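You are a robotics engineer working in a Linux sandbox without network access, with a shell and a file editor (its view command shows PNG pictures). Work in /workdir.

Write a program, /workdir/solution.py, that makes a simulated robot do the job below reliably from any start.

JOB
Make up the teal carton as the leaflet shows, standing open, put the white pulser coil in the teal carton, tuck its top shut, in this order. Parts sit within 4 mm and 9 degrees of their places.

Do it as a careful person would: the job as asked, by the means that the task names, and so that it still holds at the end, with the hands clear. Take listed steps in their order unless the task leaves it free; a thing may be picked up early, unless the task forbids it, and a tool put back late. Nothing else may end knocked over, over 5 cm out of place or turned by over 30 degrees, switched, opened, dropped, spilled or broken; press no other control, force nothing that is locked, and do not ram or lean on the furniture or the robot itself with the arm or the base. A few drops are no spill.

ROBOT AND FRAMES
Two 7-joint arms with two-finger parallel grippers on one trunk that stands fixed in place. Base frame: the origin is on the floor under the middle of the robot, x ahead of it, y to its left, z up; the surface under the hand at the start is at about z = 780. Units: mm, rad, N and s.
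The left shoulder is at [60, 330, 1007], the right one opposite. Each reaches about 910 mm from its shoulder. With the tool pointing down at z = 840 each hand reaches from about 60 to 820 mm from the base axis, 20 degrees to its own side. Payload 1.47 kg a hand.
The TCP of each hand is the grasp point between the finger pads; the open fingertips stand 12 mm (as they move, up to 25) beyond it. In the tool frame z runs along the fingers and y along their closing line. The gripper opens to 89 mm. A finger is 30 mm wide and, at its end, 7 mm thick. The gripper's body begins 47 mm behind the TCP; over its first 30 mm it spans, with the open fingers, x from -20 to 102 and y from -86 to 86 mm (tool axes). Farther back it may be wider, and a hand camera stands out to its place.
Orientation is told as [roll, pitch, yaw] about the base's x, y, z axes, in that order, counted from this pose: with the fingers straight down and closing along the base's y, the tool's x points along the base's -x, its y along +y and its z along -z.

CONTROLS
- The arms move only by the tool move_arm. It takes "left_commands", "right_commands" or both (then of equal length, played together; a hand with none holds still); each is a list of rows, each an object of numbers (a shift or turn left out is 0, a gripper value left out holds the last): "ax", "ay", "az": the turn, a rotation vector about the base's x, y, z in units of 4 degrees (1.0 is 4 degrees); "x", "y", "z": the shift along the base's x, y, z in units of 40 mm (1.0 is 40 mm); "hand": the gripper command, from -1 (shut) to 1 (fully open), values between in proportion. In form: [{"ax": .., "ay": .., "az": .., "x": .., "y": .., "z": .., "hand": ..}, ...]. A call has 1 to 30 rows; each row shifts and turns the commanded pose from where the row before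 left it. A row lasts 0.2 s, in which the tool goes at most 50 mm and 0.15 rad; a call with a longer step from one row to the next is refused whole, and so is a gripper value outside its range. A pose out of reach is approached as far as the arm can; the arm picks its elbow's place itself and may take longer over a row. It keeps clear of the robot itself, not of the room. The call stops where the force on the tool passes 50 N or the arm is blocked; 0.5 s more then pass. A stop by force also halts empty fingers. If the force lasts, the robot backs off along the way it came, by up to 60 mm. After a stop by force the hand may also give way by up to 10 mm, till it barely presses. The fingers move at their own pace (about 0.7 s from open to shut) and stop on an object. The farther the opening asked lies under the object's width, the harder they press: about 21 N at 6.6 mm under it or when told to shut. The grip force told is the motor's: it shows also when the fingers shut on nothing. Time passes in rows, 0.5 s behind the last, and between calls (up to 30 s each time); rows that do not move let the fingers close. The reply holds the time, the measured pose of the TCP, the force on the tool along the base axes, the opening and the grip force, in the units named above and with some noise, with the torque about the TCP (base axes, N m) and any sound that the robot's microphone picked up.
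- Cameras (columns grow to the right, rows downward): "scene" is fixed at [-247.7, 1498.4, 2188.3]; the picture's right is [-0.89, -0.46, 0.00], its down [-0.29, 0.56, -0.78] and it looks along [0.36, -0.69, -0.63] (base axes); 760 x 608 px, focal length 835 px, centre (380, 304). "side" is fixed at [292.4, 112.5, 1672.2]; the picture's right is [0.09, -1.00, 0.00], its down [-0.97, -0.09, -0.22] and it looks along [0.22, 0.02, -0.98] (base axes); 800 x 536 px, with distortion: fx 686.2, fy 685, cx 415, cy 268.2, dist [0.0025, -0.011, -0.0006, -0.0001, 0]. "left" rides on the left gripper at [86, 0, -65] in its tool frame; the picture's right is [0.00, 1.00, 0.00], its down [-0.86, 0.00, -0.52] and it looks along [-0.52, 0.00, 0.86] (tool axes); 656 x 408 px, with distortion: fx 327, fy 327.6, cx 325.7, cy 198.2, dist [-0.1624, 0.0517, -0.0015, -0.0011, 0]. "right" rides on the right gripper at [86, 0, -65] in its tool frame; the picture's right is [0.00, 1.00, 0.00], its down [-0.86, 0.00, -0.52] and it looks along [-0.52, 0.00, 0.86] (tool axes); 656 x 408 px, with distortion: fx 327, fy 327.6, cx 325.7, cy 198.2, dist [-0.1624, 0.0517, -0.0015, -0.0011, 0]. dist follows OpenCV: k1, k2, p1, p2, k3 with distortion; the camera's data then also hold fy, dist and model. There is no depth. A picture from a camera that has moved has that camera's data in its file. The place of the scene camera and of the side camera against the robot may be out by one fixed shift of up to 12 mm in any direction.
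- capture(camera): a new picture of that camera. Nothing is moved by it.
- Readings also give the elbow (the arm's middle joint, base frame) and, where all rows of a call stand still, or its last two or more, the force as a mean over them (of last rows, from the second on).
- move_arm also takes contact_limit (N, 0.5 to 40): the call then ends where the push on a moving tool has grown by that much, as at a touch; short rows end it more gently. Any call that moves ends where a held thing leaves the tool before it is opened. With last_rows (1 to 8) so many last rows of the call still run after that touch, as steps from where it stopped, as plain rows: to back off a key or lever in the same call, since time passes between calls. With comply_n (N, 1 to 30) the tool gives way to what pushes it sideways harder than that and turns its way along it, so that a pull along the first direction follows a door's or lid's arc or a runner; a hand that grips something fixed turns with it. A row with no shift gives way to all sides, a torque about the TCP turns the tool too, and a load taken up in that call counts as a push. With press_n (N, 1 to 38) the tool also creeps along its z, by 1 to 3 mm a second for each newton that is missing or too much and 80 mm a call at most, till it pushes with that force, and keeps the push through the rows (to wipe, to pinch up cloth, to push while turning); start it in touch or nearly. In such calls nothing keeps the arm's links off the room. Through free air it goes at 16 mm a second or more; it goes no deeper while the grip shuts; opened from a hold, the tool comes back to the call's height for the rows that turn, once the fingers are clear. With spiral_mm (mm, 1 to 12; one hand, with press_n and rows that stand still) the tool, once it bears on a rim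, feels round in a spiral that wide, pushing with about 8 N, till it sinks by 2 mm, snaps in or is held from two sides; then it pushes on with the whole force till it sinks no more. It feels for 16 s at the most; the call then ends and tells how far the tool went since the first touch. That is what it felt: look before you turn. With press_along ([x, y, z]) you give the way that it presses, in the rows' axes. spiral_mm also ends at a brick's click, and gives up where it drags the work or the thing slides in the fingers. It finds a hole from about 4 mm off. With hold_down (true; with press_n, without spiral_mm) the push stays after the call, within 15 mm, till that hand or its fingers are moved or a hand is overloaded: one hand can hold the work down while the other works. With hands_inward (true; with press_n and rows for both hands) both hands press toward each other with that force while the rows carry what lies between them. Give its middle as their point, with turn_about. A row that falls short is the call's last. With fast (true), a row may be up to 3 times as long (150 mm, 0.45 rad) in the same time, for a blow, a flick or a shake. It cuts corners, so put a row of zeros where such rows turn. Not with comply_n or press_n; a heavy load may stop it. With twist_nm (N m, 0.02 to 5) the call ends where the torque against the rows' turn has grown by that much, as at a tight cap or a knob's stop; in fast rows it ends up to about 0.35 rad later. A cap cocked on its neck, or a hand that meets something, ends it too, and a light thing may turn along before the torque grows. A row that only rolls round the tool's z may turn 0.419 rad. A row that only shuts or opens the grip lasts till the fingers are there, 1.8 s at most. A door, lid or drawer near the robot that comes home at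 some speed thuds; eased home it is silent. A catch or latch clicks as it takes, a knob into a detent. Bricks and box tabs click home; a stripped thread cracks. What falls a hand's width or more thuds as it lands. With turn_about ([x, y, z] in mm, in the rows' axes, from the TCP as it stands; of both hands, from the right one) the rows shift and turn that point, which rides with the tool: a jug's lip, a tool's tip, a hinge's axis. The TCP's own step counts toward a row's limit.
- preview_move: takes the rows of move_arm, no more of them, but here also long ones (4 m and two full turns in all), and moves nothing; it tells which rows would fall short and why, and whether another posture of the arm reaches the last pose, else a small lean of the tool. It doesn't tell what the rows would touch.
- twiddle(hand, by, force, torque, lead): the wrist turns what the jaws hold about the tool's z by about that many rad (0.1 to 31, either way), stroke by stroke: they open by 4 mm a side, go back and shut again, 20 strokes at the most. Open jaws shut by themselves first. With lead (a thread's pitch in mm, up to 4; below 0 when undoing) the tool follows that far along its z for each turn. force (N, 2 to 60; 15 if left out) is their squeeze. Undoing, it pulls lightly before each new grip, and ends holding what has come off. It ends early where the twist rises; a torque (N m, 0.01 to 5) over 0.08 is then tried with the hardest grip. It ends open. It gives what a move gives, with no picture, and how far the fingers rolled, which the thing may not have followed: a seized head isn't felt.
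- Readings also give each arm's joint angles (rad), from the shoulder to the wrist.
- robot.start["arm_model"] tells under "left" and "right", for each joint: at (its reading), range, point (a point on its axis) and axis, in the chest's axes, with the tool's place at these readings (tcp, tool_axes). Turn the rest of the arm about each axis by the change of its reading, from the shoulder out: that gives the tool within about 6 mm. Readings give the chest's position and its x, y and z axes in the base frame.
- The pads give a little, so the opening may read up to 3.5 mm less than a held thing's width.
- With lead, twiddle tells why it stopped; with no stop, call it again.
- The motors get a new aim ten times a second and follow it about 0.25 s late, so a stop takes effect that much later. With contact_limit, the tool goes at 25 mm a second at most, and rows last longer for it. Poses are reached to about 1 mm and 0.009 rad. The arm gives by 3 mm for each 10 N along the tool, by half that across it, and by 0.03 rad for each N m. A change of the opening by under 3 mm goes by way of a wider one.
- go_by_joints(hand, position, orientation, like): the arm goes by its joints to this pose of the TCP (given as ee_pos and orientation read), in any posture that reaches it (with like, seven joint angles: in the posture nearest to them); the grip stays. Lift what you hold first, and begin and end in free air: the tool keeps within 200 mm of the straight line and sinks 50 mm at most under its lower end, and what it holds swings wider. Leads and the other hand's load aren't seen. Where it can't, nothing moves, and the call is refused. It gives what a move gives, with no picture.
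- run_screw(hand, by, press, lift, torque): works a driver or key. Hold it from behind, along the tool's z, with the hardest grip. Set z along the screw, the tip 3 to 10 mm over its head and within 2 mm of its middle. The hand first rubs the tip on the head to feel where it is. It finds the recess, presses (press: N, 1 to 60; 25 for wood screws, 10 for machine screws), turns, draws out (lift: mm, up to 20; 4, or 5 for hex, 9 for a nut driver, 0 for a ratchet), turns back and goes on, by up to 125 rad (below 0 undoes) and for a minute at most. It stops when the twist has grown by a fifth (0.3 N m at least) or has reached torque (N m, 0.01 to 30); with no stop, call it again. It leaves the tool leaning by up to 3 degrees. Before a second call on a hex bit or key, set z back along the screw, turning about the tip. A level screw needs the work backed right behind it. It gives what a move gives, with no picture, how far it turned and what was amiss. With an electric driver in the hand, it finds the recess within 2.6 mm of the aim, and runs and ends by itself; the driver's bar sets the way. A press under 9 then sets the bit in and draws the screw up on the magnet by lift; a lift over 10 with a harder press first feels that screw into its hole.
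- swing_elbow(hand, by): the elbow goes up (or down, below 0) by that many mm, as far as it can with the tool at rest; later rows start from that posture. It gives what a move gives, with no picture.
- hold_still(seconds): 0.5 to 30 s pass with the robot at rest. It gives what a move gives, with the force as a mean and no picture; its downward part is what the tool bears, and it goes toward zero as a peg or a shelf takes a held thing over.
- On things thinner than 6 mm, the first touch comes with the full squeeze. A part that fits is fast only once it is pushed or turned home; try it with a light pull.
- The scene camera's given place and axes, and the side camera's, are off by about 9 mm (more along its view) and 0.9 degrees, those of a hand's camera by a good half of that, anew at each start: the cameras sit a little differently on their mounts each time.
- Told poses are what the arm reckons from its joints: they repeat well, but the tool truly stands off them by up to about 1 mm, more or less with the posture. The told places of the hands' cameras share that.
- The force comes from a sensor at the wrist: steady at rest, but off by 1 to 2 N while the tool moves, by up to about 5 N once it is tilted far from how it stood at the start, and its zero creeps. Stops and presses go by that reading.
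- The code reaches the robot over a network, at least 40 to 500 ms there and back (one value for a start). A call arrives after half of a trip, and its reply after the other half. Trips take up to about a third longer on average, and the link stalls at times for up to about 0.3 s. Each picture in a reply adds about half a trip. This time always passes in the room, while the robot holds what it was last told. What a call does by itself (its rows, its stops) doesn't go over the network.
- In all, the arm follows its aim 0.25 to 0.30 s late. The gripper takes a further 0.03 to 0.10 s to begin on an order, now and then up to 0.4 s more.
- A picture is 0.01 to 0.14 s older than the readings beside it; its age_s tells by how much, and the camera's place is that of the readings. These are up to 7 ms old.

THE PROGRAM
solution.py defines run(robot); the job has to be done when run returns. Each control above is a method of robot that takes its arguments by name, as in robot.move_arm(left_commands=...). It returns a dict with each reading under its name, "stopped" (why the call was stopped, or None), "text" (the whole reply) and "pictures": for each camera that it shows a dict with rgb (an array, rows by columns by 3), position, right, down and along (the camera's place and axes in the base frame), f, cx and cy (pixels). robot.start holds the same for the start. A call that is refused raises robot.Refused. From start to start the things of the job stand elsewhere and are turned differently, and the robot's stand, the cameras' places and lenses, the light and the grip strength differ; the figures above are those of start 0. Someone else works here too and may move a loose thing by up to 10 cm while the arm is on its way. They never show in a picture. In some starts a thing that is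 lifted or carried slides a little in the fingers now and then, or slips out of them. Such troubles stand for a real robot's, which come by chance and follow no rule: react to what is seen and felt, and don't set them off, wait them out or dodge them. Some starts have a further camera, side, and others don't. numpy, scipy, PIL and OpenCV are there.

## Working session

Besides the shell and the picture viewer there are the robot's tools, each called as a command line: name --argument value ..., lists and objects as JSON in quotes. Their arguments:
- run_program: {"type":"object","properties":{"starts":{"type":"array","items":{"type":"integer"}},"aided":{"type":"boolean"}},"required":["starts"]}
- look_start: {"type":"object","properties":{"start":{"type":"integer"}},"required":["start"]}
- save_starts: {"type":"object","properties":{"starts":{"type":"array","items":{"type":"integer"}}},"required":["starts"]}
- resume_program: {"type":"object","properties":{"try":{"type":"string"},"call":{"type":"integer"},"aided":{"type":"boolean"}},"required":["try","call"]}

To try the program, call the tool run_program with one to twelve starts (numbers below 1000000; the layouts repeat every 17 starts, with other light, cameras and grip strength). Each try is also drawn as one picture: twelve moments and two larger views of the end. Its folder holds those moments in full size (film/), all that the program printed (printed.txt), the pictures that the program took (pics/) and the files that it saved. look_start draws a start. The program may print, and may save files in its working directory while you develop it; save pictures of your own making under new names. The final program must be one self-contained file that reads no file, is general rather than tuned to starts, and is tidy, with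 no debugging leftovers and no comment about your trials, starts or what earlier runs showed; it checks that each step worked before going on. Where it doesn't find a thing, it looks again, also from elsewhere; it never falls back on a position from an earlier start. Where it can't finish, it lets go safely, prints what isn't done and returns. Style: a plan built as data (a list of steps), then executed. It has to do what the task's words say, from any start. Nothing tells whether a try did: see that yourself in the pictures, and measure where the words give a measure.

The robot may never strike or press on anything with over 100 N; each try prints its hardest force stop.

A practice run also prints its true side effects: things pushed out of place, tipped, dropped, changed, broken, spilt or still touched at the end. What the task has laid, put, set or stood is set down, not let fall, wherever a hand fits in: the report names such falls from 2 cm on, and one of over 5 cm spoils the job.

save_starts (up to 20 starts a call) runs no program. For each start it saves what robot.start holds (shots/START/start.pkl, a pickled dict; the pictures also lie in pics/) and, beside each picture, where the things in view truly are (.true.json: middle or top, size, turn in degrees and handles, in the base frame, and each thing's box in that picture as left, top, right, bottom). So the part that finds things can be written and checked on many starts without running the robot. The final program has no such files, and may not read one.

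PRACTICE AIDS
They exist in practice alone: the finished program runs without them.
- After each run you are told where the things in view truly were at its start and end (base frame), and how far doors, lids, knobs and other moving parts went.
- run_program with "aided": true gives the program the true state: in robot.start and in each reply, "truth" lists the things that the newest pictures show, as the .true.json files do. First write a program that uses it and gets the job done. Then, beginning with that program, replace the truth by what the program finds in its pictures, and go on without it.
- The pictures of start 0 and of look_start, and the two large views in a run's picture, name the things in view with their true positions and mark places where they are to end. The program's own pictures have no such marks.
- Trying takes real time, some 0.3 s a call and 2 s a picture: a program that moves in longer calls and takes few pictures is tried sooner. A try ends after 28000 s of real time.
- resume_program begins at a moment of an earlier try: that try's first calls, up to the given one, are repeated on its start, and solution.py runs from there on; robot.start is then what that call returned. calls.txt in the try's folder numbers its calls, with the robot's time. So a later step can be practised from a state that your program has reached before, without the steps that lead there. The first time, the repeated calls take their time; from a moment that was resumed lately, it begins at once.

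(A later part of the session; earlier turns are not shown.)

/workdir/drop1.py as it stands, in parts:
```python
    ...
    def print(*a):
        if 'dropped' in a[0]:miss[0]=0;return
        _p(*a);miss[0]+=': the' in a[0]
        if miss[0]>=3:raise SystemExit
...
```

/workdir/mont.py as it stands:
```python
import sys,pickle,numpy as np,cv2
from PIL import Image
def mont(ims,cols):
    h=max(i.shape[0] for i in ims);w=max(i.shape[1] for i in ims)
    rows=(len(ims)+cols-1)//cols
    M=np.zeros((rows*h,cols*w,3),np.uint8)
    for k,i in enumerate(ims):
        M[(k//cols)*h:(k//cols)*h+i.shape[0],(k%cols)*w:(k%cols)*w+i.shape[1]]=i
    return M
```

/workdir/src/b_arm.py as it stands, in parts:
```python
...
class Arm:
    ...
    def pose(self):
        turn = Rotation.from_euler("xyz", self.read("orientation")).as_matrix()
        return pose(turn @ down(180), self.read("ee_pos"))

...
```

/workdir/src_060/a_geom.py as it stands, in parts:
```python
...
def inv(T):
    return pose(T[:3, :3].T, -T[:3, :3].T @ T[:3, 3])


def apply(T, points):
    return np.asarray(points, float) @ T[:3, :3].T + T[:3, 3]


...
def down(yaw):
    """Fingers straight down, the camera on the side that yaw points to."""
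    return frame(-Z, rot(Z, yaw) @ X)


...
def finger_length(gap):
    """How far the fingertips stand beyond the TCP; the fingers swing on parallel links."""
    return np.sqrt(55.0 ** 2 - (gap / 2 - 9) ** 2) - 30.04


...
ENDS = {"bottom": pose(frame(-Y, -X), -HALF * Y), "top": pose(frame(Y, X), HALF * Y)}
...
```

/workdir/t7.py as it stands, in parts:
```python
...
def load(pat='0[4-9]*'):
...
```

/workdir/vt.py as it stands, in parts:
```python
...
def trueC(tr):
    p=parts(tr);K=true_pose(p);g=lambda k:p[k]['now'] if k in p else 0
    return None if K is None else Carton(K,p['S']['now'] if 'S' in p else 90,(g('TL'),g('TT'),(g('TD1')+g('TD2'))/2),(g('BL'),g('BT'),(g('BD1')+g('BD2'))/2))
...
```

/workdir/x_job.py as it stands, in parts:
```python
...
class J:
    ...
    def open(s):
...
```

run_program --starts '[18,20,21,22,23,24,25,26]' --aided true

```text
start 18: the program ran to its end; ended at 379 s after 235 calls; force stops 0; side effects: none; picture: runs/065_start18/film.png
truly, at the start (base frame, mm): white pulser coil middle [534.0, -44.0, 790.0], turned 138.0 degrees; teal carton top [547.0, 56.0, 819.0], turned -180.0 degrees; back box flap middle [565.0, -344.0, 915.0], turned to -18.0 degrees (shut 90.0, open -18.0); top tuck middle [503.0, 149.0, 802.0], turned to 0.0 degrees (shut 90.0, open 0.0); left box flap middle [456.0, -430.0, 912.0], turned to -18.0 degrees (shut 90.0, open -18.0); top lid middle [503.0, 121.0, 802.0], turned to 0.0 degrees (shut 90.0, open 0.0); carton panel middle [503.0, 76.0, 802.0], turned to 6.0 degrees (shut 0.0, open 90.0); sealed carton middle [495.0, -383.0, 850.0], turned 0.0 degrees; bottom label-side dust flap middle [502.0, 44.0, 799.0], turned to -0.0 degrees (shut 90.0, open 0.0);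 bottom tuck middle [548.0, 5.0, 796.0], turned to -0.0 degrees (shut 90.0, open 0.0); top far-side dust flap middle [546.0, 109.0, 800.0], turned to 0.0 degrees (shut 90.0, open 0.0); sealed carton middle [542.0, -383.0, 850.0], turned 0.0 degrees; bottom lid middle [547.0, 32.0, 796.0], turned to -0.0 degrees (shut 90.0, open 0.0); carton panel middle [547.0, 77.0, 800.0], turned to 6.0 degrees (shut 0.0, open 90.0); bottom far-side dust flap middle [549.0, 44.0, 799.0], turned to 0.0 degrees (shut 90.0, open 0.0); blank rest middle [528.0, 77.0, 789.0], turned -90.0 degrees
truly, at the end (base frame, mm): teal carton middle [483.0, -178.0, 803.0], turned -68.0 degrees; white pulser coil middle [504.0, -173.0, 792.0], turned 111.0 degrees; teal carton top [504.0, -169.0, 783.0], turned -68.0 degrees; top tuck middle [515.0, -166.0, 868.0], turned to 95.6 degrees (shut 90.0, open 0.0); top lid middle [523.0, -163.0, 848.0], turned to 5.0 degrees (shut 90.0, open 0.0); top far-side dust flap middle [500.0, -157.0, 832.0], turned to 51.2 degrees (shut 90.0, open 0.0); top label-side dust flap middle [508.0, -181.0, 825.0], turned to 88.2 degrees (shut 90.0, open 0.0); side panel middle [513.0, -191.0, 803.0], turned to 88.0 degrees (shut 0.0, open 90.0); carton panel middle [525.0, -162.0, 803.0], turned to 88.0 degrees (shut 0.0, open 90.0); carton panel middle [496.0, -149.0, 803.0], turned to 88.0 degrees (shut 0.0, open 90.0); bottom tuck middle [521.0, -162.0, 787.0], turned to 114.0 degrees (shut 90.0, open 0.0); bottom label-side dust flap middle [510.0, -180.0, 781.0], turned to 89.6 degrees (shut 90.0, open 0.0); bottom lid middle [504.0, -169.0, 780.0], turned to 90.0 degrees (shut 90.0, open 0.0); bottom far-side dust flap middle [499.0, -160.0, 781.0], turned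 to 89.3 degrees (shut 90.0, open 0.0); back box flap middle [565.0, -344.0, 915.0], turned to -18.0 degrees (shut 90.0, open -18.0); sealed carton middle [495.0, -383.0, 850.0], turned 0.0 degrees
truly, parts that move: back box flap turns from 90 (shut) to -18 (open) degrees: -18 at the start, -18 to -18 on the way, -18 at the end; top tuck turns from 90 (shut) to 0 (open) degrees: 0 at the start, 0 to 95.6 on the way, 95.6 at the end; left box flap turns from 90 (shut) to -18 (open) degrees: -18 at the start, -18 to -18 on the way, -18 at the end; top lid turns from 90 (shut) to 0 (open) degrees: 0 at the start, -83.5 to 24.5 on the way, 5 at the end; carton panel turns from 0 (shut) to 90 (open) degrees: 6 at the start, 6 to 6 on the way, 6 at the end; bottom label-side dust flap turns from 90 (shut) to 0 (open) degrees: -0 at the start, -0 to 92.9 on the way, 89.6 at the end; bottom tuck turns from 90 (shut) to 0 (open) degrees: -0 at the start, -0 to 114 on the way, 114 at the end; top far-side dust flap turns from 90 (shut) to 0 (open) degrees: 0 at the start, 0 to 93 on the way, 51.2 at the end
1 survey: spot [ 503. -172.] 23 mount [-2.2 -1.7 -7.2] coil err [ 0.7 -1. ]
79 tuckb: lid-27(-27) 89(90) 93(95) 97(99) 100(101) 102(103) lid90(90) 90/103/89/93
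148 pick_coil: coil err [ 0.1 -0.1]
156 put_coil: q0.49 [ 1  1 -1  0  2  0] in K [ -0.3 -11.5  -2.4] -4.0 0 seen [-0.2 -2.8] -79/54/0/-38
164 steady: q0.53 [ 0  1 -2  0  0  0]
183 tuckt: lid-72(-80) M0.29@192 short [ 492. -188.  862.] -61 [5. 1. 7.] [0.2 0.1 0.1 2.3 0.1 0.7 1.3]
tuck the top shut: the right arm stopped: it fell short
193 tuckt: short [ 497. -187.  939.] -62 [-5. -1. -7.] [ 0.2 -0.   0.1  2.2  0.1  0.9  1.3] lid-72(7) M0.28@202 short [ 493. -187.  863.] -61 [4. 1. 7.] [0.2 0.1 0.1 2.3 0.1 0.7 1.3]
tuck the top shut: the right arm stopped: it fell short
203 tuckt: short [ 497. -186.  940.] -61 [-5. -2. -6.] [ 0.2 -0.   0.1  2.2  0.1  0.9  1.3] lid-72(7) M0.27@212 short [ 493. -188.  862.] -61 [4. 1. 7.] [0.3 0.1 0.  2.3 0.1 0.7 1.3]
tuck the top shut: the right arm stopped: it fell short
213 tuckt: short [ 496. -186.  939.] -62 [-5. -2. -7.] [ 0.3 -0.   0.   2.2  0.1  0.9  1.3] lid-72(7) M0.34@222 short [ 493. -188.  863.] -61 [5. 3. 7.] [ 0.3  0.1 -0.   2.3  0.1  0.7  1.3]
tuck the top shut: the right arm stopped: it fell short
Not done: tuck the top shut, let go
calls 235 t 379

start 20: the program ran to its end; ended at 481 s after 289 calls; force stops 0; side effects: none; picture: runs/065_start20/film.png
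truly, at the start (base frame, mm): white pulser coil middle [549.0, -71.0, 790.0], turned -19.0 degrees; teal carton top [588.0, 74.0, 819.0], turned -153.0 degrees; back box flap middle [565.0, -244.0, 915.0], turned to -18.0 degrees (shut 90.0, open -18.0); left box flap middle [456.0, -330.0, 912.0], turned to -18.0 degrees (shut 90.0, open -18.0); sealed carton middle [495.0, -283.0, 850.0], turned 0.0 degrees; top tuck middle [507.0, 137.0, 802.0], turned to 0.0 degrees (shut 90.0, open 0.0); sealed carton middle [542.0, -283.0, 850.0], turned 0.0 degrees; top lid middle [520.0, 113.0, 802.0], turned to 0.0 degrees (shut 90.0, open 0.0); sealed carton middle [495.0, -330.0, 850.0], turned 0.0 degrees; bottom label-side dust flap middle [553.0, 43.0, 799.0], turned to -0.0 degrees (shut 90.0, open 0.0); carton panel middle [540.0, 73.0, 802.0], turned to 6.0 degrees (shut 0.0, open 90.0); top far-side dust flap middle [563.0, 121.0, 800.0], turned to 0.0 degrees (shut 90.0, open 0.0); sealed carton middle [588.0, -283.0, 850.0], turned 0.0 degrees; sealed carton middle [542.0, -330.0, 850.0], turned 0.0 degrees; carton panel middle [579.0, 93.0, 800.0], turned to 6.0 degrees (shut 0.0, open 90.0); bottom tuck middle [611.0, 28.0, 796.0], turned to -0.0 degrees (shut 90.0, open 0.0)
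truly, at the end (base frame, mm): teal carton middle [457.0, 149.0, 803.0], turned -76.0 degrees; white pulser coil middle [479.0, 162.0, 827.0], turned -77.0 degrees; teal carton top [479.0, 154.0, 783.0], turned -76.0 degrees; top tuck middle [534.0, 167.0, 857.0], turned to 56.7 degrees (shut 90.0, open 0.0); top lid middle [518.0, 163.0, 838.0], turned to -54.3 degrees (shut 90.0, open 0.0); top far-side dust flap middle [474.0, 179.0, 835.0], turned to -20.0 degrees (shut 90.0, open 0.0); top label-side dust flap middle [481.0, 142.0, 823.0], turned to 100.0 degrees (shut 90.0, open 0.0); side panel middle [485.0, 132.0, 803.0], turned to 88.4 degrees (shut 0.0, open 90.0); carton panel middle [501.0, 159.0, 803.0], turned to 88.4 degrees (shut 0.0, open 90.0); carton panel middle [473.0, 175.0, 803.0], turned to 88.4 degrees (shut 0.0, open 90.0); bottom tuck middle [498.0, 159.0, 787.0], turned to 103.4 degrees (shut 90.0, open 0.0); bottom label-side dust flap middle [483.0, 143.0, 783.0], turned to 99.8 degrees (shut 90.0, open 0.0); bottom lid middle [479.0, 154.0, 780.0], turned to 90.0 degrees (shut 90.0, open 0.0); bottom far-side dust flap middle [475.0, 164.0, 781.0], turned to 89.4 degrees (shut 90.0, open 0.0); blank rest middle [562.0, 84.0, 789.0], turned -63.0 degrees; carton leaflet middle [744.0, 32.0, 913.0], turned -91.0 degrees
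truly, parts that move: back box flap turns from 90 (shut) to -18 (open) degrees: -18 at the start, -18 to -18 on the way, -18 at the end; left box flap turns from 90 (shut) to -18 (open) degrees: -18 at the start, -18 to -18 on the way, -18 at the end; top tuck turns from 90 (shut) to 0 (open) degrees: 0 at the start, 0 to 71 on the way, 56.7 at the end; top lid turns from 90 (shut) to 0 (open) degrees: 0 at the start, -87.6 to 0.5 on the way, -54.3 at the end; bottom label-side dust flap turns from 90 (shut) to 0 (open) degrees: -0 at the start, -0 to 100 on the way, 99.8 at the end; carton panel turns from 0 (shut) to 90 (open) degrees: 6 at the start, 6 to 6 on the way, 6 at the end; top far-side dust flap turns from 90 (shut) to 0 (open) degrees: 0 at the start, -37.4 to 19.8 on the way, -20 at the end; carton panel turns from 0 (shut) to 90 (open) degrees: 6 at the start, 6 to 6 on the way, 6 at the end
1 survey: spot [479. 152.] 14 mount [-0.2 -5.6  9.1] coil err [1.  0.3]
41 lift_carton: refit 0.26 k3 S73 tilt-0 [-2,2,15,0,-88,1]
lift the carton: the carton does not lie where it was
47 find_carton: short [590.  99. 984.] 39 [ -3. -34.  -7.] [ 0.4  1.1  0.4  0.4 -0.   1.8  0.9] short [516. 121. 968.] 159 [ 65. -53.   7.] [ 0.5  1.1  0.4  0.3 -0.1  1.9  0.7] locate 0.72 k3 S73 tilt-0 [1,0,0,0,0,0] short [ 580.   68. 1000.] 0 [ -1.   0. -21.] [ 0.5  1.1  0.4  0.4 -0.1  1.8  0.7]
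61 lift_carton: refit 0.79 k3 S73 tilt-0 [1,-1,-1,0,1,0]
square the carton: the carton is not square in the hand
square the carton: the carton is not square in the hand
square the carton: the carton is not square in the hand
158 tuckb: lid-33(-33) 88(89) 92(94) 107(107) lid90(90) 90/104/89/100
223 pick_coil: coil err [ 1.1 -0.4]
231 put_coil: <stopped in row 11 (right hand): the force on the tool change> in K [-1.  23.5  7.5] -1.0 50 seen [-0.4  2.4] -56/57/4/100
239 steady: q0.53 [ 0  1 -1  0  0  0]
249 push_flaps: short [476. 158. 854.] -74 [-0.  6.  9.] [0.  0.7 0.9 1.8 0.1 0.6 1.9]
fold the top dust flaps: the right arm stopped: it fell short
257 push_flaps: short [476. 164. 933.] -73 [ 1. -5. -9.] [0.  0.6 0.9 1.7 0.1 0.7 1.9] short [476. 158. 854.] -74 [-1.  5.  9.] [ 0.   0.8  0.9  1.8 -0.   0.6  2. ]
fold the top dust flaps: the right arm stopped: it fell short
265 push_flaps: short [476. 164. 933.] -74 [ 0. -6. -9.] [-0.   0.7  0.9  1.7  0.   0.7  2. ] short [483. 135. 852.] -74 [ 3. -3.  6.] [ 0.4  0.7  0.6  1.4 -0.4  1.1  2.4]
fold the top dust flaps: the right arm stopped: it fell short
269 push_flaps: short [486. 132. 928.] -74 [-4.  3. -6.] [ 0.4  0.7  0.6  1.4 -0.4  1.2  2.3] short [476. 158. 854.] -74 [-0.  5.  9.] [-0.   0.8  0.9  1.8 -0.1  0.6  2. ]
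fold the top dust flaps: the right arm stopped: it fell short
Not done: fold the top dust flaps, tuck the top shut, let go
calls 289 t 481

start 21: the program ran to its end; ended at 496 s after 281 calls; force stops 0; side effects: none; picture: runs/065_start21/film.png
truly, at the start (base frame, mm): white pulser coil middle [533.0, 124.0, 790.0], turned 102.0 degrees; teal carton top [558.0, 196.0, 819.0], turned 175.0 degrees; left box flap middle [456.0, -230.0, 912.0], turned to -18.0 degrees (shut 90.0, open -18.0); back box flap middle [565.0, -144.0, 915.0], turned to -18.0 degrees (shut 90.0, open -18.0); sealed carton middle [495.0, -183.0, 850.0], turned 0.0 degrees; top tuck middle [523.0, 293.0, 802.0], turned to 0.0 degrees (shut 90.0, open 0.0); sealed carton middle [542.0, -183.0, 850.0], turned 0.0 degrees; sealed carton middle [495.0, -230.0, 850.0], turned 0.0 degrees; top lid middle [521.0, 265.0, 802.0], turned to 0.0 degrees (shut 90.0, open 0.0); sealed carton middle [542.0, -230.0, 850.0], turned 0.0 degrees; sealed carton middle [588.0, -183.0, 850.0], turned 0.0 degrees; top far-side dust flap middle [562.0, 249.0, 800.0], turned to 0.0 degrees (shut 90.0, open 0.0); sealed carton middle [495.0, -276.0, 850.0], turned 0.0 degrees; carton panel middle [517.0, 221.0, 802.0], turned to 6.0 degrees (shut 0.0, open 90.0); side panel middle [517.0, 221.0, 799.0], turned to 6.0 degrees (shut 0.0, open 90.0); sealed carton middle [588.0, -230.0, 850.0], turned 0.0 degrees
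truly, at the end (base frame, mm): teal carton middle [469.0, 16.0, 803.0], turned -68.0 degrees; white pulser coil middle [490.0, 26.0, 792.0], turned -66.0 degrees; teal carton top [490.0, 24.0, 783.0], turned -68.0 degrees; top far-side dust flap middle [487.0, 35.0, 825.0], turned to 89.3 degrees (shut 90.0, open 0.0); top lid middle [490.0, 24.0, 826.0], turned to 90.0 degrees (shut 90.0, open 0.0); carton panel middle [482.0, 45.0, 803.0], turned to 88.9 degrees (shut 0.0, open 90.0); top tuck middle [472.0, 16.0, 819.0], turned to 104.3 degrees (shut 90.0, open 0.0); blank rest middle [542.0, 218.0, 789.0], turned -95.0 degrees; carton panel middle [511.0, 32.0, 803.0], turned to 88.9 degrees (shut 0.0, open 90.0); side panel middle [498.0, 3.0, 803.0], turned to 88.9 degrees (shut 0.0, open 90.0); bottom far-side dust flap middle [484.0, 34.0, 781.0], turned to 89.3 degrees (shut 90.0, open 0.0); back box flap middle [565.0, -144.0, 915.0], turned to -18.0 degrees (shut 90.0, open -18.0); bottom tuck middle [508.0, 32.0, 787.0], turned to 102.5 degrees (shut 90.0, open 0.0); bottom lid middle [490.0, 25.0, 780.0], turned to 90.0 degrees (shut 90.0, open 0.0); bottom label-side dust flap middle [495.0, 14.0, 781.0], turned to 89.3 degrees (shut 90.0, open 0.0); sealed carton middle [542.0, -183.0, 850.0], turned 0.0 degrees
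truly, parts that move: left box flap turns from 90 (shut) to -18 (open) degrees: -18 at the start, -18 to -18 on the way, -18 at the end; back box flap turns from 90 (shut) to -18 (open) degrees: -18 at the start, -18 to -18 on the way, -18 at the end; top tuck turns from 90 (shut) to 0 (open) degrees: 0 at the start, 0 to 104.3 on the way, 104.3 at the end; top lid turns from 90 (shut) to 0 (open) degrees: 0 at the start, -95 to 90 on the way, 90 at the end; top far-side dust flap turns from 90 (shut) to 0 (open) degrees: 0 at the start, 0 to 100 on the way, 89.3 at the end; carton panel turns from 0 (shut) to 90 (open) degrees: 6 at the start, 6 to 88 on the way, 88 at the end; side panel turns from 0 (shut) to 90 (open) degrees: 6 at the start, 6 to 91.3 on the way, 88.9 at the end; front box flap turns from 90 (shut) to -18 (open) degrees: -18 at the start, -18 to -18 on the way, -18 at the end
1 survey: spot [491.  26.] 23 mount [-3.2  2.6  5.4] coil err [1. 0.]
41 lift_carton: refit 0.41 k3 S64 tilt-0 [-1,11,0,2,-116,2]
lift the carton: the carton does not lie where it was
47 find_carton: short [568. 264. 984.] 49 [  4. -65. -14.] [0.6 1.2 0.5 0.3 0.1 1.5 1.7] short [491. 273. 968.] 169 [ 80. -74.   2.] [0.6 1.2 0.5 0.3 0.1 1.5 1.7] locate 0.73 k3 S64 tilt-0 [0,-1,0,0,0,1] short [ 571.  199. 1000.] -55 [ -2.  -1. -21.] [0.5 1.1 0.5 0.5 0.  1.4 1.7]
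61 lift_carton: refit 0.95 k3 S64 tilt-0 [-1,0,0,0,0,-1]
70 square: q0.47 [0 1 1 1 1 0] q0.49 [0 0 0 1 1 0]
110 tuckb: lid-27(-28) M0.33@119 short [ 508.   12. 1008.] -68 [5. 0. 7.] [ 0.2  0.3  0.5  1.6 -0.1  1.2  1.9]
tuck the bottom shut: the right arm stopped: it fell short
120 tuckb: short [ 512.   12. 1080.] -67 [-4. -0. -7.] [ 0.2  0.3  0.5  1.4 -0.1  1.4  1.9] q0.54 [ 1  4  2 -1  2  0] lid-27(4) q0.52 [ 1  4  1 -2  2  1] 99(100) 100(100) 100(100) 101(102) lid90(90) 90/102/89/100
187 pick_coil: coil err [1.1 1. ]
put the coil in: the right hand has lost its load
208 pick_coil: coil err [ 1.1 -1.2]
216 put_coil: q0.52 [ 0 -1  0  0 -2  0] in K [ -0.1 -11.5   1.6] 3.0 0 seen [0.9 1.7] -66/83/6/-34
244 tuckt: lid-72(-64) 82(83) 84(85) 94(97) 97(99) 100(102) 100(102) 102(104) lid89(90) 90/104/89/-
274 finish: lid90(90)
The coil is in the carton, and the carton is shut.
calls 281 t 495

start 22: the program ran to its end; ended at 328 s after 218 calls; force stops 0; side effects: none; picture: runs/065_start22/film.png
truly, at the start (base frame, mm): white pulser coil middle [491.0, 32.0, 790.0], turned 44.0 degrees; teal carton top [547.0, 83.0, 819.0], turned -178.0 degrees; back box flap middle [565.0, -294.0, 915.0], turned to -18.0 degrees (shut 90.0, open -18.0); top tuck middle [500.0, 175.0, 802.0], turned to 0.0 degrees (shut 90.0, open 0.0); top lid middle [501.0, 147.0, 802.0], turned to 0.0 degrees (shut 90.0, open 0.0); top far-side dust flap middle [544.0, 136.0, 800.0], turned to 0.0 degrees (shut 90.0, open 0.0); carton panel middle [502.0, 103.0, 802.0], turned to 6.0 degrees (shut 0.0, open 90.0); bottom tuck middle [548.0, 32.0, 796.0], turned to -0.0 degrees (shut 90.0, open 0.0); side panel middle [502.0, 103.0, 799.0], turned to 6.0 degrees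 (shut 0.0, open 90.0); bottom label-side dust flap middle [502.0, 70.0, 799.0], turned to -0.0 degrees (shut 90.0, open 0.0); sealed carton middle [495.0, -333.0, 850.0], turned 0.0 degrees; left box flap middle [456.0, -380.0, 912.0], turned to -18.0 degrees (shut 90.0, open -18.0); carton panel middle [546.0, 104.0, 800.0], turned to 6.0 degrees (shut 0.0, open 90.0); bottom lid middle [547.0, 59.0, 796.0], turned to -0.0 degrees (shut 90.0, open 0.0); sealed carton middle [542.0, -333.0, 850.0], turned 0.0 degrees; blank rest middle [527.0, 103.0, 789.0], turned -88.0 degrees
truly, at the end (base frame, mm): teal carton middle [530.0, -103.0, 803.0], turned -98.0 degrees; white pulser coil middle [552.0, -107.0, 792.0], turned -105.0 degrees; teal carton top [552.0, -106.0, 783.0], turned -98.0 degrees; blank rest middle [527.0, 103.0, 789.0], turned -88.0 degrees; top far-side dust flap middle [554.0, -95.0, 825.0], turned to 89.3 degrees (shut 90.0, open 0.0); top lid middle [552.0, -106.0, 826.0], turned to 90.0 degrees (shut 90.0, open 0.0); carton panel middle [555.0, -84.0, 803.0], turned to 89.3 degrees (shut 0.0, open 90.0); top tuck middle [532.0, -103.0, 819.0], turned to 104.2 degrees (shut 90.0, open 0.0); carton leaflet middle [742.0, -26.0, 913.0], turned -88.0 degrees; carton panel middle [574.0, -109.0, 803.0], turned to 89.3 degrees (shut 0.0, open 90.0); side panel middle [549.0, -128.0, 803.0], turned to 89.3 degrees (shut 0.0, open 90.0); bottom far-side dust flap middle [552.0, -95.0, 781.0], turned to 89.3 degrees (shut 90.0, open 0.0); bottom tuck middle [571.0, -108.0, 787.0], turned to 104.3 degrees (shut 90.0, open 0.0); back box flap middle [565.0, -294.0, 915.0], turned to -18.0 degrees (shut 90.0, open -18.0); bottom lid middle [552.0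, -106.0, 780.0], turned to 90.0 degrees (shut 90.0, open 0.0); bottom label-side dust flap middle [551.0, -117.0, 781.0], turned to 89.4 degrees (shut 90.0, open 0.0)
truly, parts that move: back box flap turns from 90 (shut) to -18 (open) degrees: -18 at the start, -18 to -18 on the way, -18 at the end; top tuck turns from 90 (shut) to 0 (open) degrees: 0 at the start, 0 to 104.2 on the way, 104.2 at the end; top lid turns from 90 (shut) to 0 (open) degrees: 0 at the start, -95 to 90 on the way, 90 at the end; top far-side dust flap turns from 90 (shut) to 0 (open) degrees: 0 at the start, 0 to 97 on the way, 89.3 at the end; carton panel turns from 0 (shut) to 90 (open) degrees: 6 at the start, 6 to 6 on the way, 6 at the end; bottom tuck turns from 90 (shut) to 0 (open) degrees: -0 at the start, -0 to 104.3 on the way, 104.3 at the end; side panel turns from 0 (shut) to 90 (open) degrees: 6 at the start, 6 to 134.1 on the way, 89.3 at the end; bottom label-side dust flap turns from 90 (shut) to 0 (open) degrees: -0 at the start, -0 to 99.3 on the way, 89.4 at the end
1 survey: spot [ 551. -106.] -8 mount [-3.3 -1.  -9.1] coil err [1. 0.]
79 tuckb: lid-34(-33) M0.33@88 short [ 532. -109. 1003.] -98 [ 7. -4.  7.] [ 0.2  0.1  0.3  1.8 -0.   1.1  2.2]
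tuck the bottom shut: the right arm stopped: it fell short
89 tuckb: short [ 539. -112. 1080.] -98 [-7.  3. -6.] [ 0.2  0.1  0.3  1.7 -0.   1.3  2.2] lid-34(4) 88(90) 93(93) 103(103) lid90(90) 90/104/89/99
154 pick_coil: coil err [ 0.7 -1.2]
162 put_coil: q0.48 [ 0  0  0  0 -1  0] in K [  0.3 -11.5  -1.6] -6.0 0 seen [-0.5 -0.9] -63/61/0/-38
189 tuckt: lid-72(-62) 92(94) 92(94) 103(103) lid89(90) 90/104/89/-
211 finish: lid90(90)
The coil is in the carton, and the carton is shut.
calls 218 t 328

start 23: the program ran to its end; ended at 432 s after 224 calls; force stops 0; side effects: none; picture: runs/065_start23/film.png
truly, at the start (base frame, mm): white pulser coil middle [583.0, 18.0, 790.0], turned 40.0 degrees; teal carton top [516.0, 143.0, 819.0], turned 150.0 degrees; top tuck middle [524.0, 245.0, 802.0], turned to 0.0 degrees (shut 90.0, open 0.0); top lid middle [510.0, 221.0, 802.0], turned to 0.0 degrees (shut 90.0, open 0.0); carton panel middle [488.0, 183.0, 802.0], turned to 6.0 degrees (shut 0.0, open 90.0); top far-side dust flap middle [541.0, 189.0, 800.0], turned to 0.0 degrees (shut 90.0, open 0.0); bottom label-side dust flap middle [471.0, 155.0, 799.0], turned to -0.0 degrees (shut 90.0, open 0.0); carton panel middle [526.0, 161.0, 800.0], turned to 6.0 degrees (shut 0.0, open 90.0); blank rest middle [510.0, 170.0, 789.0], turned -120.0 degrees; bottom far-side dust flap middle [511.0, 132.0, 799.0], turned to 0.0 degrees (shut 90.0, open 0.0); bottom lid middle [504.0, 122.0, 796.0], turned to -0.0 degrees (shut 90.0, open 0.0); bottom tuck middle [490.0, 98.0, 796.0], turned to -0.0 degrees (shut 90.0, open 0.0); back box flap middle [565.0, -194.0, 915.0], turned to -18.0 degrees (shut 90.0, open -18.0); left box flap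 middle [456.0, -280.0, 912.0], turned to -18.0 degrees (shut 90.0, open -18.0); sealed carton middle [495.0, -233.0, 850.0], turned 0.0 degrees; sealed carton middle [542.0, -233.0, 850.0], turned 0.0 degrees
truly, at the end (base frame, mm): teal carton middle [465.0, -36.0, 803.0], turned -68.0 degrees; white pulser coil middle [583.0, 17.0, 790.0], turned 39.0 degrees; teal carton top [486.0, -28.0, 783.0], turned -68.0 degrees; left box flap middle [456.0, -280.0, 912.0], turned to -18.0 degrees (shut 90.0, open -18.0); front box flap middle [565.0, -366.0, 915.0], turned to -18.0 degrees (shut 90.0, open -18.0); sealed carton middle [495.0, -280.0, 850.0], turned 0.0 degrees; sealed carton middle [495.0, -326.0, 850.0], turned 0.0 degrees; back box flap middle [565.0, -194.0, 915.0], turned to -18.0 degrees (shut 90.0, open -18.0); sealed carton middle [495.0, -233.0, 850.0], turned 0.0 degrees; sealed carton middle [542.0, -280.0, 850.0], turned 0.0 degrees; sealed carton middle [542.0, -326.0, 850.0], turned 0.0 degrees; sealed carton middle [542.0, -233.0, 850.0], turned 0.0 degrees; sealed carton middle [495.0, -326.0, 805.0], turned 0.0 degrees; sealed carton middle [588.0, -280.0, 850.0], turned 0.0 degrees; sealed carton middle [588.0, -326.0, 850.0], turned 0.0 degrees; sealed carton middle [588.0, -233.0, 850.0], turned 0.0 degrees
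truly, parts that move: top tuck turns from 90 (shut) to 0 (open) degrees: 0 at the start, 0 to 69.4 on the way, 69.4 at the end; top lid turns from 90 (shut) to 0 (open) degrees: 0 at the start, -85 to 0.2 on the way, -54.9 at the end; carton panel turns from 0 (shut) to 90 (open) degrees: 6 at the start, 6 to 6 on the way, 6 at the end; top far-side dust flap turns from 90 (shut) to 0 (open) degrees: 0 at the start, 0 to 0 on the way, 0 at the end; bottom label-side dust flap turns from 90 (shut) to 0 (open) degrees: -0 at the start, -0 to 90.9 on the way, 90.9 at the end; carton panel turns from 0 (shut) to 90 (open) degrees: 6 at the start, 6 to 6 on the way, 6 at the end; bottom far-side dust flap turns from 90 (shut) to 0 (open) degrees: 0 at the start, 0 to 89.4 on the way, 89.4 at the end; bottom lid turns from 90 (shut) to 0 (open) degrees: -0 at the start, -57 to 90 on the way, 90 at the end
1 survey: spot [485. -28.] 23 mount [-0.8  1.   6. ] coil err [0.7 0.3]
65 creaseb: saw -25/44 true -26/48
79 tuckb: lid-25(-27) 91(92) 92(92) 102(102) lid91(90) 90/102/89/91
145 pick_coil: coil err [ 0.6 -0.1]
153 put_coil: q0.06 [ 1  1 -1  0  1  0] <stopped in row 10 (right hand): the force on the tool change>
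put the coil in: the carton does not stand where it was put
find the carton: the carton is not in sight
find the carton: the carton is not in sight
find the carton: the carton is not in sight
find the carton: the carton is not in sight
Not done: put the coil in, steady the carton, fold the top dust flaps, tuck the top shut, let go
calls 224 t 432

start 24: the program ran to its end; ended at 345 s after 210 calls; force stops 0; side effects: none; picture: runs/065_start24/film.png
truly, at the start (base frame, mm): white pulser coil middle [592.0, -78.0, 790.0], turned 136.0 degrees; teal carton top [508.0, 138.0, 819.0], turned -113.0 degrees; top far-side dust flap middle [459.0, 157.0, 800.0], turned to 0.0 degrees (shut 90.0, open 0.0); top tuck middle [406.0, 133.0, 802.0], turned to 0.0 degrees (shut 90.0, open 0.0); top lid middle [431.0, 123.0, 802.0], turned to 0.0 degrees (shut 90.0, open 0.0); carton panel middle [489.0, 146.0, 800.0], turned to 6.0 degrees (shut 0.0, open 90.0); carton panel middle [472.0, 105.0, 802.0], turned to 6.0 degrees (shut 0.0, open 90.0); bottom label-side dust flap middle [502.0, 92.0, 799.0], turned to -0.0 degrees (shut 90.0, open 0.0); bottom far-side dust flap middle [519.0, 134.0, 799.0], turned to 0.0 degrees (shut 90.0, open 0.0); blank rest middle [482.0, 128.0, 789.0], turned -23.0 degrees; bottom lid middle [530.0, 129.0, 796.0], turned to -0.0 degrees (shut 90.0, open 0.0); bottom tuck middle [556.0, 118.0, 796.0], turned to -0.0 degrees (shut 90.0, open 0.0); back box flap middle [784.0, -127.0, 915.0], turned to -18.0 degrees (shut 90.0, open -18.0)
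truly, at the end (base frame, mm): teal carton middle [542.0, 61.0, 803.0], turned -75.0 degrees; white pulser coil middle [564.0, 66.0, 792.0], turned 106.0 degrees; teal carton top [564.0, 66.0, 783.0], turned -75.0 degrees; blank rest middle [482.0, 128.0, 789.0], turned -23.0 degrees; top far-side dust flap middle [563.0, 78.0, 825.0], turned to 89.3 degrees (shut 90.0, open 0.0); top lid middle [564.0, 67.0, 826.0], turned to 90.0 degrees (shut 90.0, open 0.0); carton panel middle [558.0, 89.0, 803.0], turned to 91.6 degrees (shut 0.0, open 90.0); top label-side dust flap middle [565.0, 56.0, 823.0], turned to 100.0 degrees (shut 90.0, open 0.0); top tuck middle [544.0, 62.0, 819.0], turned to 100.5 degrees (shut 90.0, open 0.0); carton panel middle [585.0, 73.0, 803.0], turned to 91.6 degrees (shut 0.0, open 90.0); bottom far-side dust flap middle [560.0, 77.0, 781.0], turned to 89.3 degrees (shut 90.0, open 0.0); side panel middle [570.0, 45.0, 803.0], turned to 91.6 degrees (shut 0.0, open 90.0); bottom tuck middle [583.0, 71.0, 787.0], turned to 103.0 degrees (shut 90.0, open 0.0); bottom lid middle [564.0, 66.0, 780.0], turned to 90.0 degrees (shut 90.0, open 0.0); bottom label-side dust flap middle [568.0, 56.0, 781.0], turned to 89.4 degrees (shut 90.0, open 0.0); carton leaflet middle [753.0, 154.0, 913.0], turned -47.0 degrees
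truly, parts that move: top far-side dust flap turns from 90 (shut) to 0 (open) degrees: 0 at the start, 0 to 100 on the way, 89.3 at the end; top tuck turns from 90 (shut) to 0 (open) degrees: 0 at the start, 0 to 100.8 on the way, 100.5 at the end; top lid turns from 90 (shut) to 0 (open) degrees: 0 at the start, -95 to 90 on the way, 90 at the end; carton panel turns from 0 (shut) to 90 (open) degrees: 6 at the start, 6 to 6 on the way, 6 at the end; carton panel turns from 0 (shut) to 90 (open) degrees: 6 at the start, 6 to 6 on the way, 6 at the end; bottom label-side dust flap turns from 90 (shut) to 0 (open) degrees: -0 at the start, -0 to 100 on the way, 89.4 at the end; bottom far-side dust flap turns from 90 (shut) to 0 (open) degrees: 0 at the start, 0 to 92 on the way, 89.3 at the end; bottom lid turns from 90 (shut) to 0 (open) degrees: -0 at the start, -58.1 to 90 on the way, 90 at the end
1 survey: spot [563.  68.] 14 mount [ 1.  -6.6  3.8] coil err [ 1.3 -1. ]
79 tuckb: lid-30(-29) 93(94) 98(99) 98(99) 102(103) lid90(90) 90/103/89/100
146 pick_coil: coil err [ 0.9 -1.5]
154 put_coil: in K [ -0.3 -11.5  -0.1] 1.0 0 seen [-1.6 -2. ] -65/62/0/-35
181 tuckt: lid-72(-64) 94(94) 94(94) 101(101) lid88(90) 90/100/89/100
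203 finish: lid88(90)
The coil is in the carton, and the carton is shut.
calls 210 t 345

start 25: the program ran to its end; ended at 391 s after 233 calls; force stops 0; side effects: none; picture: runs/065_start25/film.png
truly, at the start (base frame, mm): white pulser coil middle [598.0, -93.0, 790.0], turned -67.0 degrees; teal carton top [558.0, -6.0, 819.0], turned 156.0 degrees; back box flap middle [565.0, -344.0, 915.0], turned to -18.0 degrees (shut 90.0, open -18.0); left box flap middle [456.0, -430.0, 912.0], turned to -18.0 degrees (shut 90.0, open -18.0); sealed carton middle [495.0, -383.0, 850.0], turned 0.0 degrees; top tuck middle [555.0, 97.0, 802.0], turned to 0.0 degrees (shut 90.0, open 0.0); sealed carton middle [542.0, -383.0, 850.0], turned 0.0 degrees; top lid middle [544.0, 72.0, 802.0], turned to 0.0 degrees (shut 90.0, open 0.0); sealed carton middle [495.0, -430.0, 850.0], turned 0.0 degrees; carton panel middle [526.0, 31.0, 802.0], turned to 6.0 degrees (shut 0.0, open 90.0); side panel middle [526.0, 31.0, 799.0], turned to 6.0 degrees (shut 0.0, open 90.0); sealed carton middle [588.0, -383.0, 850.0], turned 0.0 degrees; sealed carton middle [542.0, -430.0, 850.0], turned 0.0 degrees; bottom label-side dust flap middle [512.0, 2.0, 799.0], turned to -0.0 degrees (shut 90.0, open 0.0); top far-side dust flap middle [578.0, 43.0, 800.0], turned to 0.0 degrees (shut 90.0, open 0.0); sealed carton middle [495.0, -476.0, 850.0], turned 0.0 degrees
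truly, at the end (base frame, mm): teal carton middle [528.0, -190.0, 803.0], turned -65.0 degrees; white pulser coil middle [547.0, -183.0, 792.0], turned 115.0 degrees; teal carton top [549.0, -181.0, 783.0], turned -65.0 degrees; blank rest middle [549.0, 20.0, 789.0], turned -114.0 degrees; top far-side dust flap middle [545.0, -171.0, 825.0], turned to 89.3 degrees (shut 90.0, open 0.0); carton panel middle [540.0, -161.0, 803.0], turned to 89.1 degrees (shut 0.0, open 90.0); top lid middle [549.0, -182.0, 826.0], turned to 90.0 degrees (shut 90.0, open 0.0); back box flap middle [565.0, -345.0, 916.0], turned to -16.3 degrees (shut 90.0, open -18.0); top tuck middle [531.0, -190.0, 819.0], turned to 105.0 degrees (shut 90.0, open 0.0); carton panel middle [569.0, -172.0, 803.0], turned to 89.1 degrees (shut 0.0, open 90.0); bottom far-side dust flap middle [543.0, -172.0, 781.0], turned to 89.3 degrees (shut 90.0, open 0.0); side panel middle [558.0, -202.0, 803.0], turned to 89.1 degrees (shut 0.0, open 90.0); bottom tuck middle [567.0, -173.0, 787.0], turned to 103.5 degrees (shut 90.0, open 0.0); bottom lid middle [549.0, -181.0, 780.0], turned to 90.0 degrees (shut 90.0, open 0.0); bottom label-side dust flap middle [555.0, -191.0, 781.0], turned to 89.4 degrees (shut 90.0, open 0.0); sealed carton middle [635.0, -384.0, 850.0], turned 0.0 degrees
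truly, parts that move: back box flap turns from 90 (shut) to -18 (open) degrees: -18 at the start, -18 to -16.3 on the way, -16.3 at the end; left box flap turns from 90 (shut) to -18 (open) degrees: -18 at the start, -18 to -18 on the way, -18 at the end; top tuck turns from 90 (shut) to 0 (open) degrees: 0 at the start, 0 to 106.6 on the way, 105 at the end; top lid turns from 90 (shut) to 0 (open) degrees: 0 at the start, -86.9 to 90 on the way, 90 at the end; carton panel turns from 0 (shut) to 90 (open) degrees: 6 at the start, 6 to 6 on the way, 6 at the end; side panel turns from 0 (shut) to 90 (open) degrees: 6 at the start, 6 to 133.2 on the way, 89.1 at the end; bottom label-side dust flap turns from 90 (shut) to 0 (open) degrees: -0 at the start, -0 to 91.6 on the way, 89.4 at the end; top far-side dust flap turns from 90 (shut) to 0 (open) degrees: 0 at the start, 0 to 89.6 on the way, 89.3 at the end
1 survey: spot [ 551. -178.] 23 mount [-1.3  0.2  6.2] coil err [-0.3  2. ]
79 tuckb: lid-26(-27) 90(90) 94(93) 96(97) 103(104) lid90(90) 90/104/89/92
146 pick_coil: coil err [-0.3  2. ]
154 put_coil: q0.40 [0 1 1 0 1 0] in K [  0.8 -11.5  -0.2] 0.0 0 seen [0.5 0.3] -57/69/0/-37
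181 tuckt: lid-72(-56) M0.29@190 short [ 537. -194.  862.] -65 [6. 0. 7.] [ 0.3  0.2 -0.   2.1  0.1  0.8  1.3]
tuck the top shut: the right arm stopped: it fell short
191 tuckt: short [ 543. -194.  940.] -66 [-5. -1. -7.] [ 0.3  0.1 -0.   2.   0.1  1.   1.4] lid-72(-2) M0.27@199 short [ 537. -194.  863.] -66 [5. 2. 8.] [ 0.3  0.2 -0.   2.1  0.1  0.8  1.3]
tuck the top shut: the right arm stopped: it fell short
201 tuckt: short [ 542. -191.  940.] -65 [-5. -2. -7.] [ 0.3  0.1 -0.   2.1  0.1  1.   1.3] lid-72(4) 86(88) 86(88) 96(96) 107(107) lid90(90) 90/105/89/-
226 finish: lid90(90)
The coil is in the carton, and the carton is shut.
calls 233 t 391

start 26: the program ran to its end; ended at 346 s after 216 calls; force stops 0; side effects: none; picture: runs/065_start26/film.png
truly, at the start (base frame, mm): white pulser coil middle [530.0, 56.0, 790.0], turned 94.0 degrees; teal carton top [571.0, 212.0, 819.0], turned 171.0 degrees; back box flap middle [565.0, -194.0, 915.0], turned to -18.0 degrees (shut 90.0, open -18.0); left box flap middle [456.0, -280.0, 912.0], turned to -18.0 degrees (shut 90.0, open -18.0); sealed carton middle [495.0, -233.0, 850.0], turned 0.0 degrees; sealed carton middle [542.0, -233.0, 850.0], turned 0.0 degrees; top tuck middle [542.0, 311.0, 802.0], turned to 0.0 degrees (shut 90.0, open 0.0); sealed carton middle [495.0, -280.0, 850.0], turned 0.0 degrees; top lid middle [538.0, 283.0, 802.0], turned to 0.0 degrees (shut 90.0, open 0.0); sealed carton middle [588.0, -233.0, 850.0], turned 0.0 degrees; sealed carton middle [542.0, -280.0, 850.0], turned 0.0 degrees; top far-side dust flap middle [578.0, 265.0, 800.0], turned to 0.0 degrees (shut 90.0, open 0.0); carton panel middle [531.0, 239.0, 802.0], turned to 6.0 degrees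 (shut 0.0, open 90.0); side panel middle [531.0, 239.0, 799.0], turned to 6.0 degrees (shut 0.0, open 90.0); sealed carton middle [495.0, -326.0, 850.0], turned 0.0 degrees; carton panel middle [574.0, 233.0, 800.0], turned to 6.0 degrees (shut 0.0, open 90.0)
truly, at the end (base frame, mm): teal carton middle [455.0, 137.0, 803.0], turned -65.0 degrees; white pulser coil middle [475.0, 146.0, 792.0], turned 119.0 degrees; teal carton top [475.0, 146.0, 783.0], turned -65.0 degrees; top far-side dust flap middle [472.0, 156.0, 825.0], turned to 89.3 degrees (shut 90.0, open 0.0); top lid middle [476.0, 145.0, 826.0], turned to 90.0 degrees (shut 90.0, open 0.0); carton panel middle [466.0, 166.0, 803.0], turned to 88.0 degrees (shut 0.0, open 90.0); top tuck middle [458.0, 136.0, 819.0], turned to 101.8 degrees (shut 90.0, open 0.0); side panel middle [485.0, 125.0, 803.0], turned to 88.0 degrees (shut 0.0, open 90.0); carton panel middle [496.0, 155.0, 803.0], turned to 88.0 degrees (shut 0.0, open 90.0); bottom far-side dust flap middle [469.0, 155.0, 781.0], turned to 89.3 degrees (shut 90.0, open 0.0); bottom tuck middle [493.0, 155.0, 787.0], turned to 102.6 degrees (shut 90.0, open 0.0); bottom lid middle [475.0, 146.0, 780.0], turned to 90.0 degrees (shut 90.0, open 0.0); blank rest middle [556.0, 235.0, 789.0], turned -99.0 degrees; bottom label-side dust flap middle [482.0, 136.0, 781.0], turned to 89.4 degrees (shut 90.0, open 0.0); carton leaflet middle [744.0, 62.0, 913.0], turned -92.0 degrees; back box flap middle [565.0, -194.0, 915.0], turned to -18.0 degrees (shut 90.0, open -18.0)
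truly, parts that move: back box flap turns from 90 (shut) to -18 (open) degrees: -18 at the start, -18 to -18 on the way, -18 at the end; left box flap turns from 90 (shut) to -18 (open) degrees: -18 at the start, -18 to -18 on the way, -18 at the end; top tuck turns from 90 (shut) to 0 (open) degrees: 0 at the start, 0 to 102.3 on the way, 101.8 at the end; top lid turns from 90 (shut) to 0 (open) degrees: 0 at the start, -91.5 to 90 on the way, 90 at the end; top far-side dust flap turns from 90 (shut) to 0 (open) degrees: 0 at the start, 0 to 99.1 on the way, 89.3 at the end; carton panel turns from 0 (shut) to 90 (open) degrees: 6 at the start, 6 to 6 on the way, 6 at the end; side panel turns from 0 (shut) to 90 (open) degrees: 6 at the start, 6 to 90.6 on the way, 88 at the end; carton panel turns from 0 (shut) to 90 (open) degrees: 6 at the start, 6 to 6 on the way, 6 at the end
1 survey: spot [473. 146.] 23 mount [-1.3 -4.4 -0.9] coil err [0.3 0.3]
79 tuckb: lid-29(-29) 85(86) 86(86) 96(96) 103(103) lid89(90) 90/103/89/94
146 pick_coil: coil err [-0.7  1.3]
154 put_coil: in K [  0.1 -11.5   1. ] 3.0 0 seen [0.4 1. ] -63/55/0/-37
181 tuckt: lid-72(-61) 76(79) 79(83) 92(95) 95(98) 98(100) 100(102) lid89(90) 90/102/89/-
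209 finish: lid88(90)
The coil is in the carton, and the carton is shut.
calls 216 t 346
```

```bash
cd /workdir
cat > t26.py <<'E'
from vt import *
run,lo,hi=sys.argv[1],int(sys.argv[2]),int(sys.argv[3]);end=sys.argv[4]
fs=[f for f in sorted(glob.glob(f'runs/{run}/d_*.pkl')) if int(os.path.basename(f)[2:6])<=lo+6]
T=[t for t in (trueC(pickle.load(open(f,'rb'))['truth']) for f in fs[-3:]) if t][-1];E=T.K@ENDS[end];print(T.corner,getattr(T,end))
for c,tag,n,k,o in pickle.load(open(f'runs/{run}/log.pkl','rb')):
    if lo<=c<=hi and n!='capture':
        P=inv(E)@pose(Rotation.from_euler('xyz',o['right_orientation']).as_matrix()@down(180),o['right_ee_pos']);g=o['right_finger_gap']
        f=[apply(P,(0,s*g/2,finger_length(g))) for s in(-1,1)]
        print(c,'f1',f[0][[0,2]],'f2',f[1][[0,2]],'y%.1f'%f[0][1],'lean %.0f'%np.degrees(np.arcsin(-P[0,2])),'gap',g,'F',E[:3,:3].T@o['right_contact_force'],'M',(E[:3,:3].T@o['right_moment']*1000).round(),len(k.get('right_commands',[])))
E
python3 t26.py 065_start18 184 203 top; python3 t26.py 065_start22 80 98 bottom;  python3 t26.py 065_start26 182 192 top
```

```text
86.7 (-80.4, 54.3, 69.69999999999999)
185 f1 [-2.2 82.9] f2 [ 5.7 82.8] y15.5 lean -0 gap 7.9 F [ 0.2 -0.3 -0. ] M [45. 22.  0.] 3
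187 f1 [-72.3  60.8] f2 [12.8 73.4] y7.6 lean -9 gap 86.1 F [ 0.  -0.1 -0.2] M [ 36. -18.  10.] 5
188 f1 [-72.1  60.9] f2 [13.  73.5] y7.7 lean -9 gap 86.1 F [-0.1 -0.2 -0. ] M [ 45. -23.  10.] 1
189 f1 [-72.4  -4.7] f2 [13.  9.] y6.0 lean -9 gap 86.5 F [0.5 2.2 1.6] M [ 17. -76. 130.] 7
190 f1 [-25.   14.6] f2 [16.3  5.7] y6.8 lean 12 gap 42.2 F [0.4 0.  0.1] M [ 9. 40.  0.] 18
191 f1 [-15.4  14.2] f2 [16.1  5.5] y8.1 lean 15 gap 32.7 F [-2.5  0.3 -0.1] M [14. 27. 20.] 3
192 f1 [-5.1 21. ] f2 [30.1 18.1] y8.8 lean 5 gap 35.3 F [-5.1  0.   7.9] M [  2. 291. -50.] 8
193 f1 [ 1.1 83. ] f2 [35.1 81.1] y7.7 lean 3 gap 34.0 F [ 0.2 -0.  -0.1] M [ 9. 18.  0.] 5
195 f1 [-16.6  82.3] f2 [17.4 82.2] y16.7 lean -0 gap 34.0 F [ 0.1 -0.3 -0.2] M [31. -5.  0.] 3
197 f1 [-73.1  61.5] f2 [11.9 74.7] y6.9 lean -9 gap 86.1 F [ 0.2 -0.1  0.1] M [31. 18. 10.] 5
198 f1 [-73.   61.7] f2 [12.  74.9] y6.9 lean -9 gap 86.1 F [ 0.2 -0.   0.2] M [18. 13.  0.] 1
199 f1 [-72.2  -5.2] f2 [12.8  8.2] y3.3 lean -9 gap 86.1 F [-0.  -0.1  0.1] M [31. -5. 10.] 7
200 f1 [-25.6  15.3] f2 [15.7  6.6] y6.2 lean 12 gap 42.2 F [ 0.3 -0.4 -0. ] M [ 58.  26. -10.] 18
201 f1 [-15.6  14.9] f2 [16.6  6.3] y6.6 lean 15 gap 33.3 F [-2.5  0.5 -0.2] M [67. -0.  0.] 3
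202 f1 [-5.5 21.1] f2 [30.  18.6] y7.2 lean 4 gap 35.6 F [-5.8 -0.1  6.6] M [-79. 264. -70.] 8
203 f1 [ 0.5 85.1] f2 [34.7 83.3] y6.6 lean 3 gap 34.3 F [ 0.1 -0.2 -0. ] M [ 27.   9. -10.] 5
89.8 (-32.7, 80.0, 70.9)
81 f1 [-4.8 81.9] f2 [ 2.2 81.9] y16.0 lean -0 gap 7.0 F [-0.7 -0.3 -1.4] M [-38. -86.  21.] 13
83 f1 [-72.5  59.2] f2 [12.4 71.4] y6.7 lean -8 gap 85.8 F [-0.2  0.3 -0. ] M [-25. -34. -10.] 5
84 f1 [-72.2  58.9] f2 [12.7 71.1] y6.8 lean -8 gap 85.8 F [-0.5  0.7 -0. ] M [-100.  -75.   -9.] 1
85 f1 [-73.3  -7.3] f2 [11.6  5.1] y3.3 lean -8 gap 85.8 F [-0.4  0.4 -0.1] M [-42. -57.  -9.] 7
86 f1 [-26.5  12.8] f2 [15.   3.5] y4.6 lean 13 gap 42.5 F [-0.3 -0.2  0.3] M [ 28. -57.  -9.] 18
87 f1 [-18.  12.] f2 [15.1  2.7] y5.9 lean 16 gap 34.4 F [-3.   1.4  0.1] M [  48. -122.  202.] 3
88 f1 [-8.9 17.6] f2 [27.2 14.4] y7.4 lean 5 gap 36.3 F [-11.7   1.    5.1] M [-25. 321.  76.] 8
89 f1 [-0.2 80.6] f2 [33.7 78.4] y5.8 lean 4 gap 34.0 F [-0.3  0.1 -0.3] M [-23. -54.  -9.] 5
91 f1 [-18.   82.1] f2 [16.  82.2] y15.8 lean -0 gap 34.0 F [-0.6 -0.3 -0.7] M [ -7. -91.  41.] 3
93 f1 [-73.4  59.8] f2 [11.5 72.3] y8.5 lean -8 gap 85.8 F [ 0.   0.5 -0.1] M [-81.  -2. -20.] 5
94 f1 [-73.4  59.5] f2 [11.5 72. ] y8.4 lean -8 gap 85.8 F [ 0.1  0.1 -0.2] M [-41.   4. -10.] 1
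95 f1 [-74.7  -6.4] f2 [10.2  6.2] y5.1 lean -8 gap 85.8 F [-0.3  0.3 -0.2] M [-31. -65.  -9.] 7
96 f1 [-27.2  12.6] f2 [14.2  3.4] y5.3 lean 12 gap 42.5 F [0.8 1.6 0.9] M [  3. -90.  41.] 18
97 f1 [-15.6  11.2] f2 [13.6  3.2] y6.0 lean 15 gap 30.3 F [0.1 0.  0.1] M [-21.   7. -10.] 3
98 f1 [-1.7 11.4] f2 [31.9  9.2] y6.2 lean 4 gap 33.7 F [-0.2  0.4  0.2] M [-65. -40.  -9.] 8
87.5 (-61.3, 54.9, 76.3)
183 f1 [-3.  80.3] f2 [ 4.6 80.2] y15.7 lean 1 gap 7.6 F [-0.  -0.1 -0.1] M [40. -9.  0.] 3
185 f1 [-73.1  60. ] f2 [12.2 73.3] y6.0 lean -9 gap 86.4 F [-0.2  0.2  0.3] M [ 14. -40.  -0.] 5
186 f1 [-72.8  59.7] f2 [12.5 73.1] y5.8 lean -9 gap 86.4 F [-0.  -0.3 -0.1] M [ 54. -26.  20.] 1
187 f1 [-73.1  -6.2] f2 [12.3  7.4] y4.1 lean -9 gap 86.4 F [ 0.1 -0.   0.3] M [31. -4. 20.] 7
188 f1 [-25.8  12.3] f2 [15.7  3.7] y4.7 lean 12 gap 42.4 F [ 0.9 -0.1 -0.3] M [63. -8. 20.] 18
189 f1 [-16.6  11.8] f2 [16.2  3. ] y5.0 lean 15 gap 34.0 F [-1.3  0.7 -0.2] M [ 76.  -4. 130.] 3
190 f1 [ 0.9 11.9] f2 [34.9 10.1] y5.0 lean 3 gap 34.0 F [ 0.1 -0.4 -0.1] M [76. -4.  0.] 8
192 f1 [-3.1 11.6] f2 [24.4  6.2] y5.0 lean 11 gap 28.0 F [ 0.1 -0.7 -0.1] M [121.  -3. -10.] 5
```

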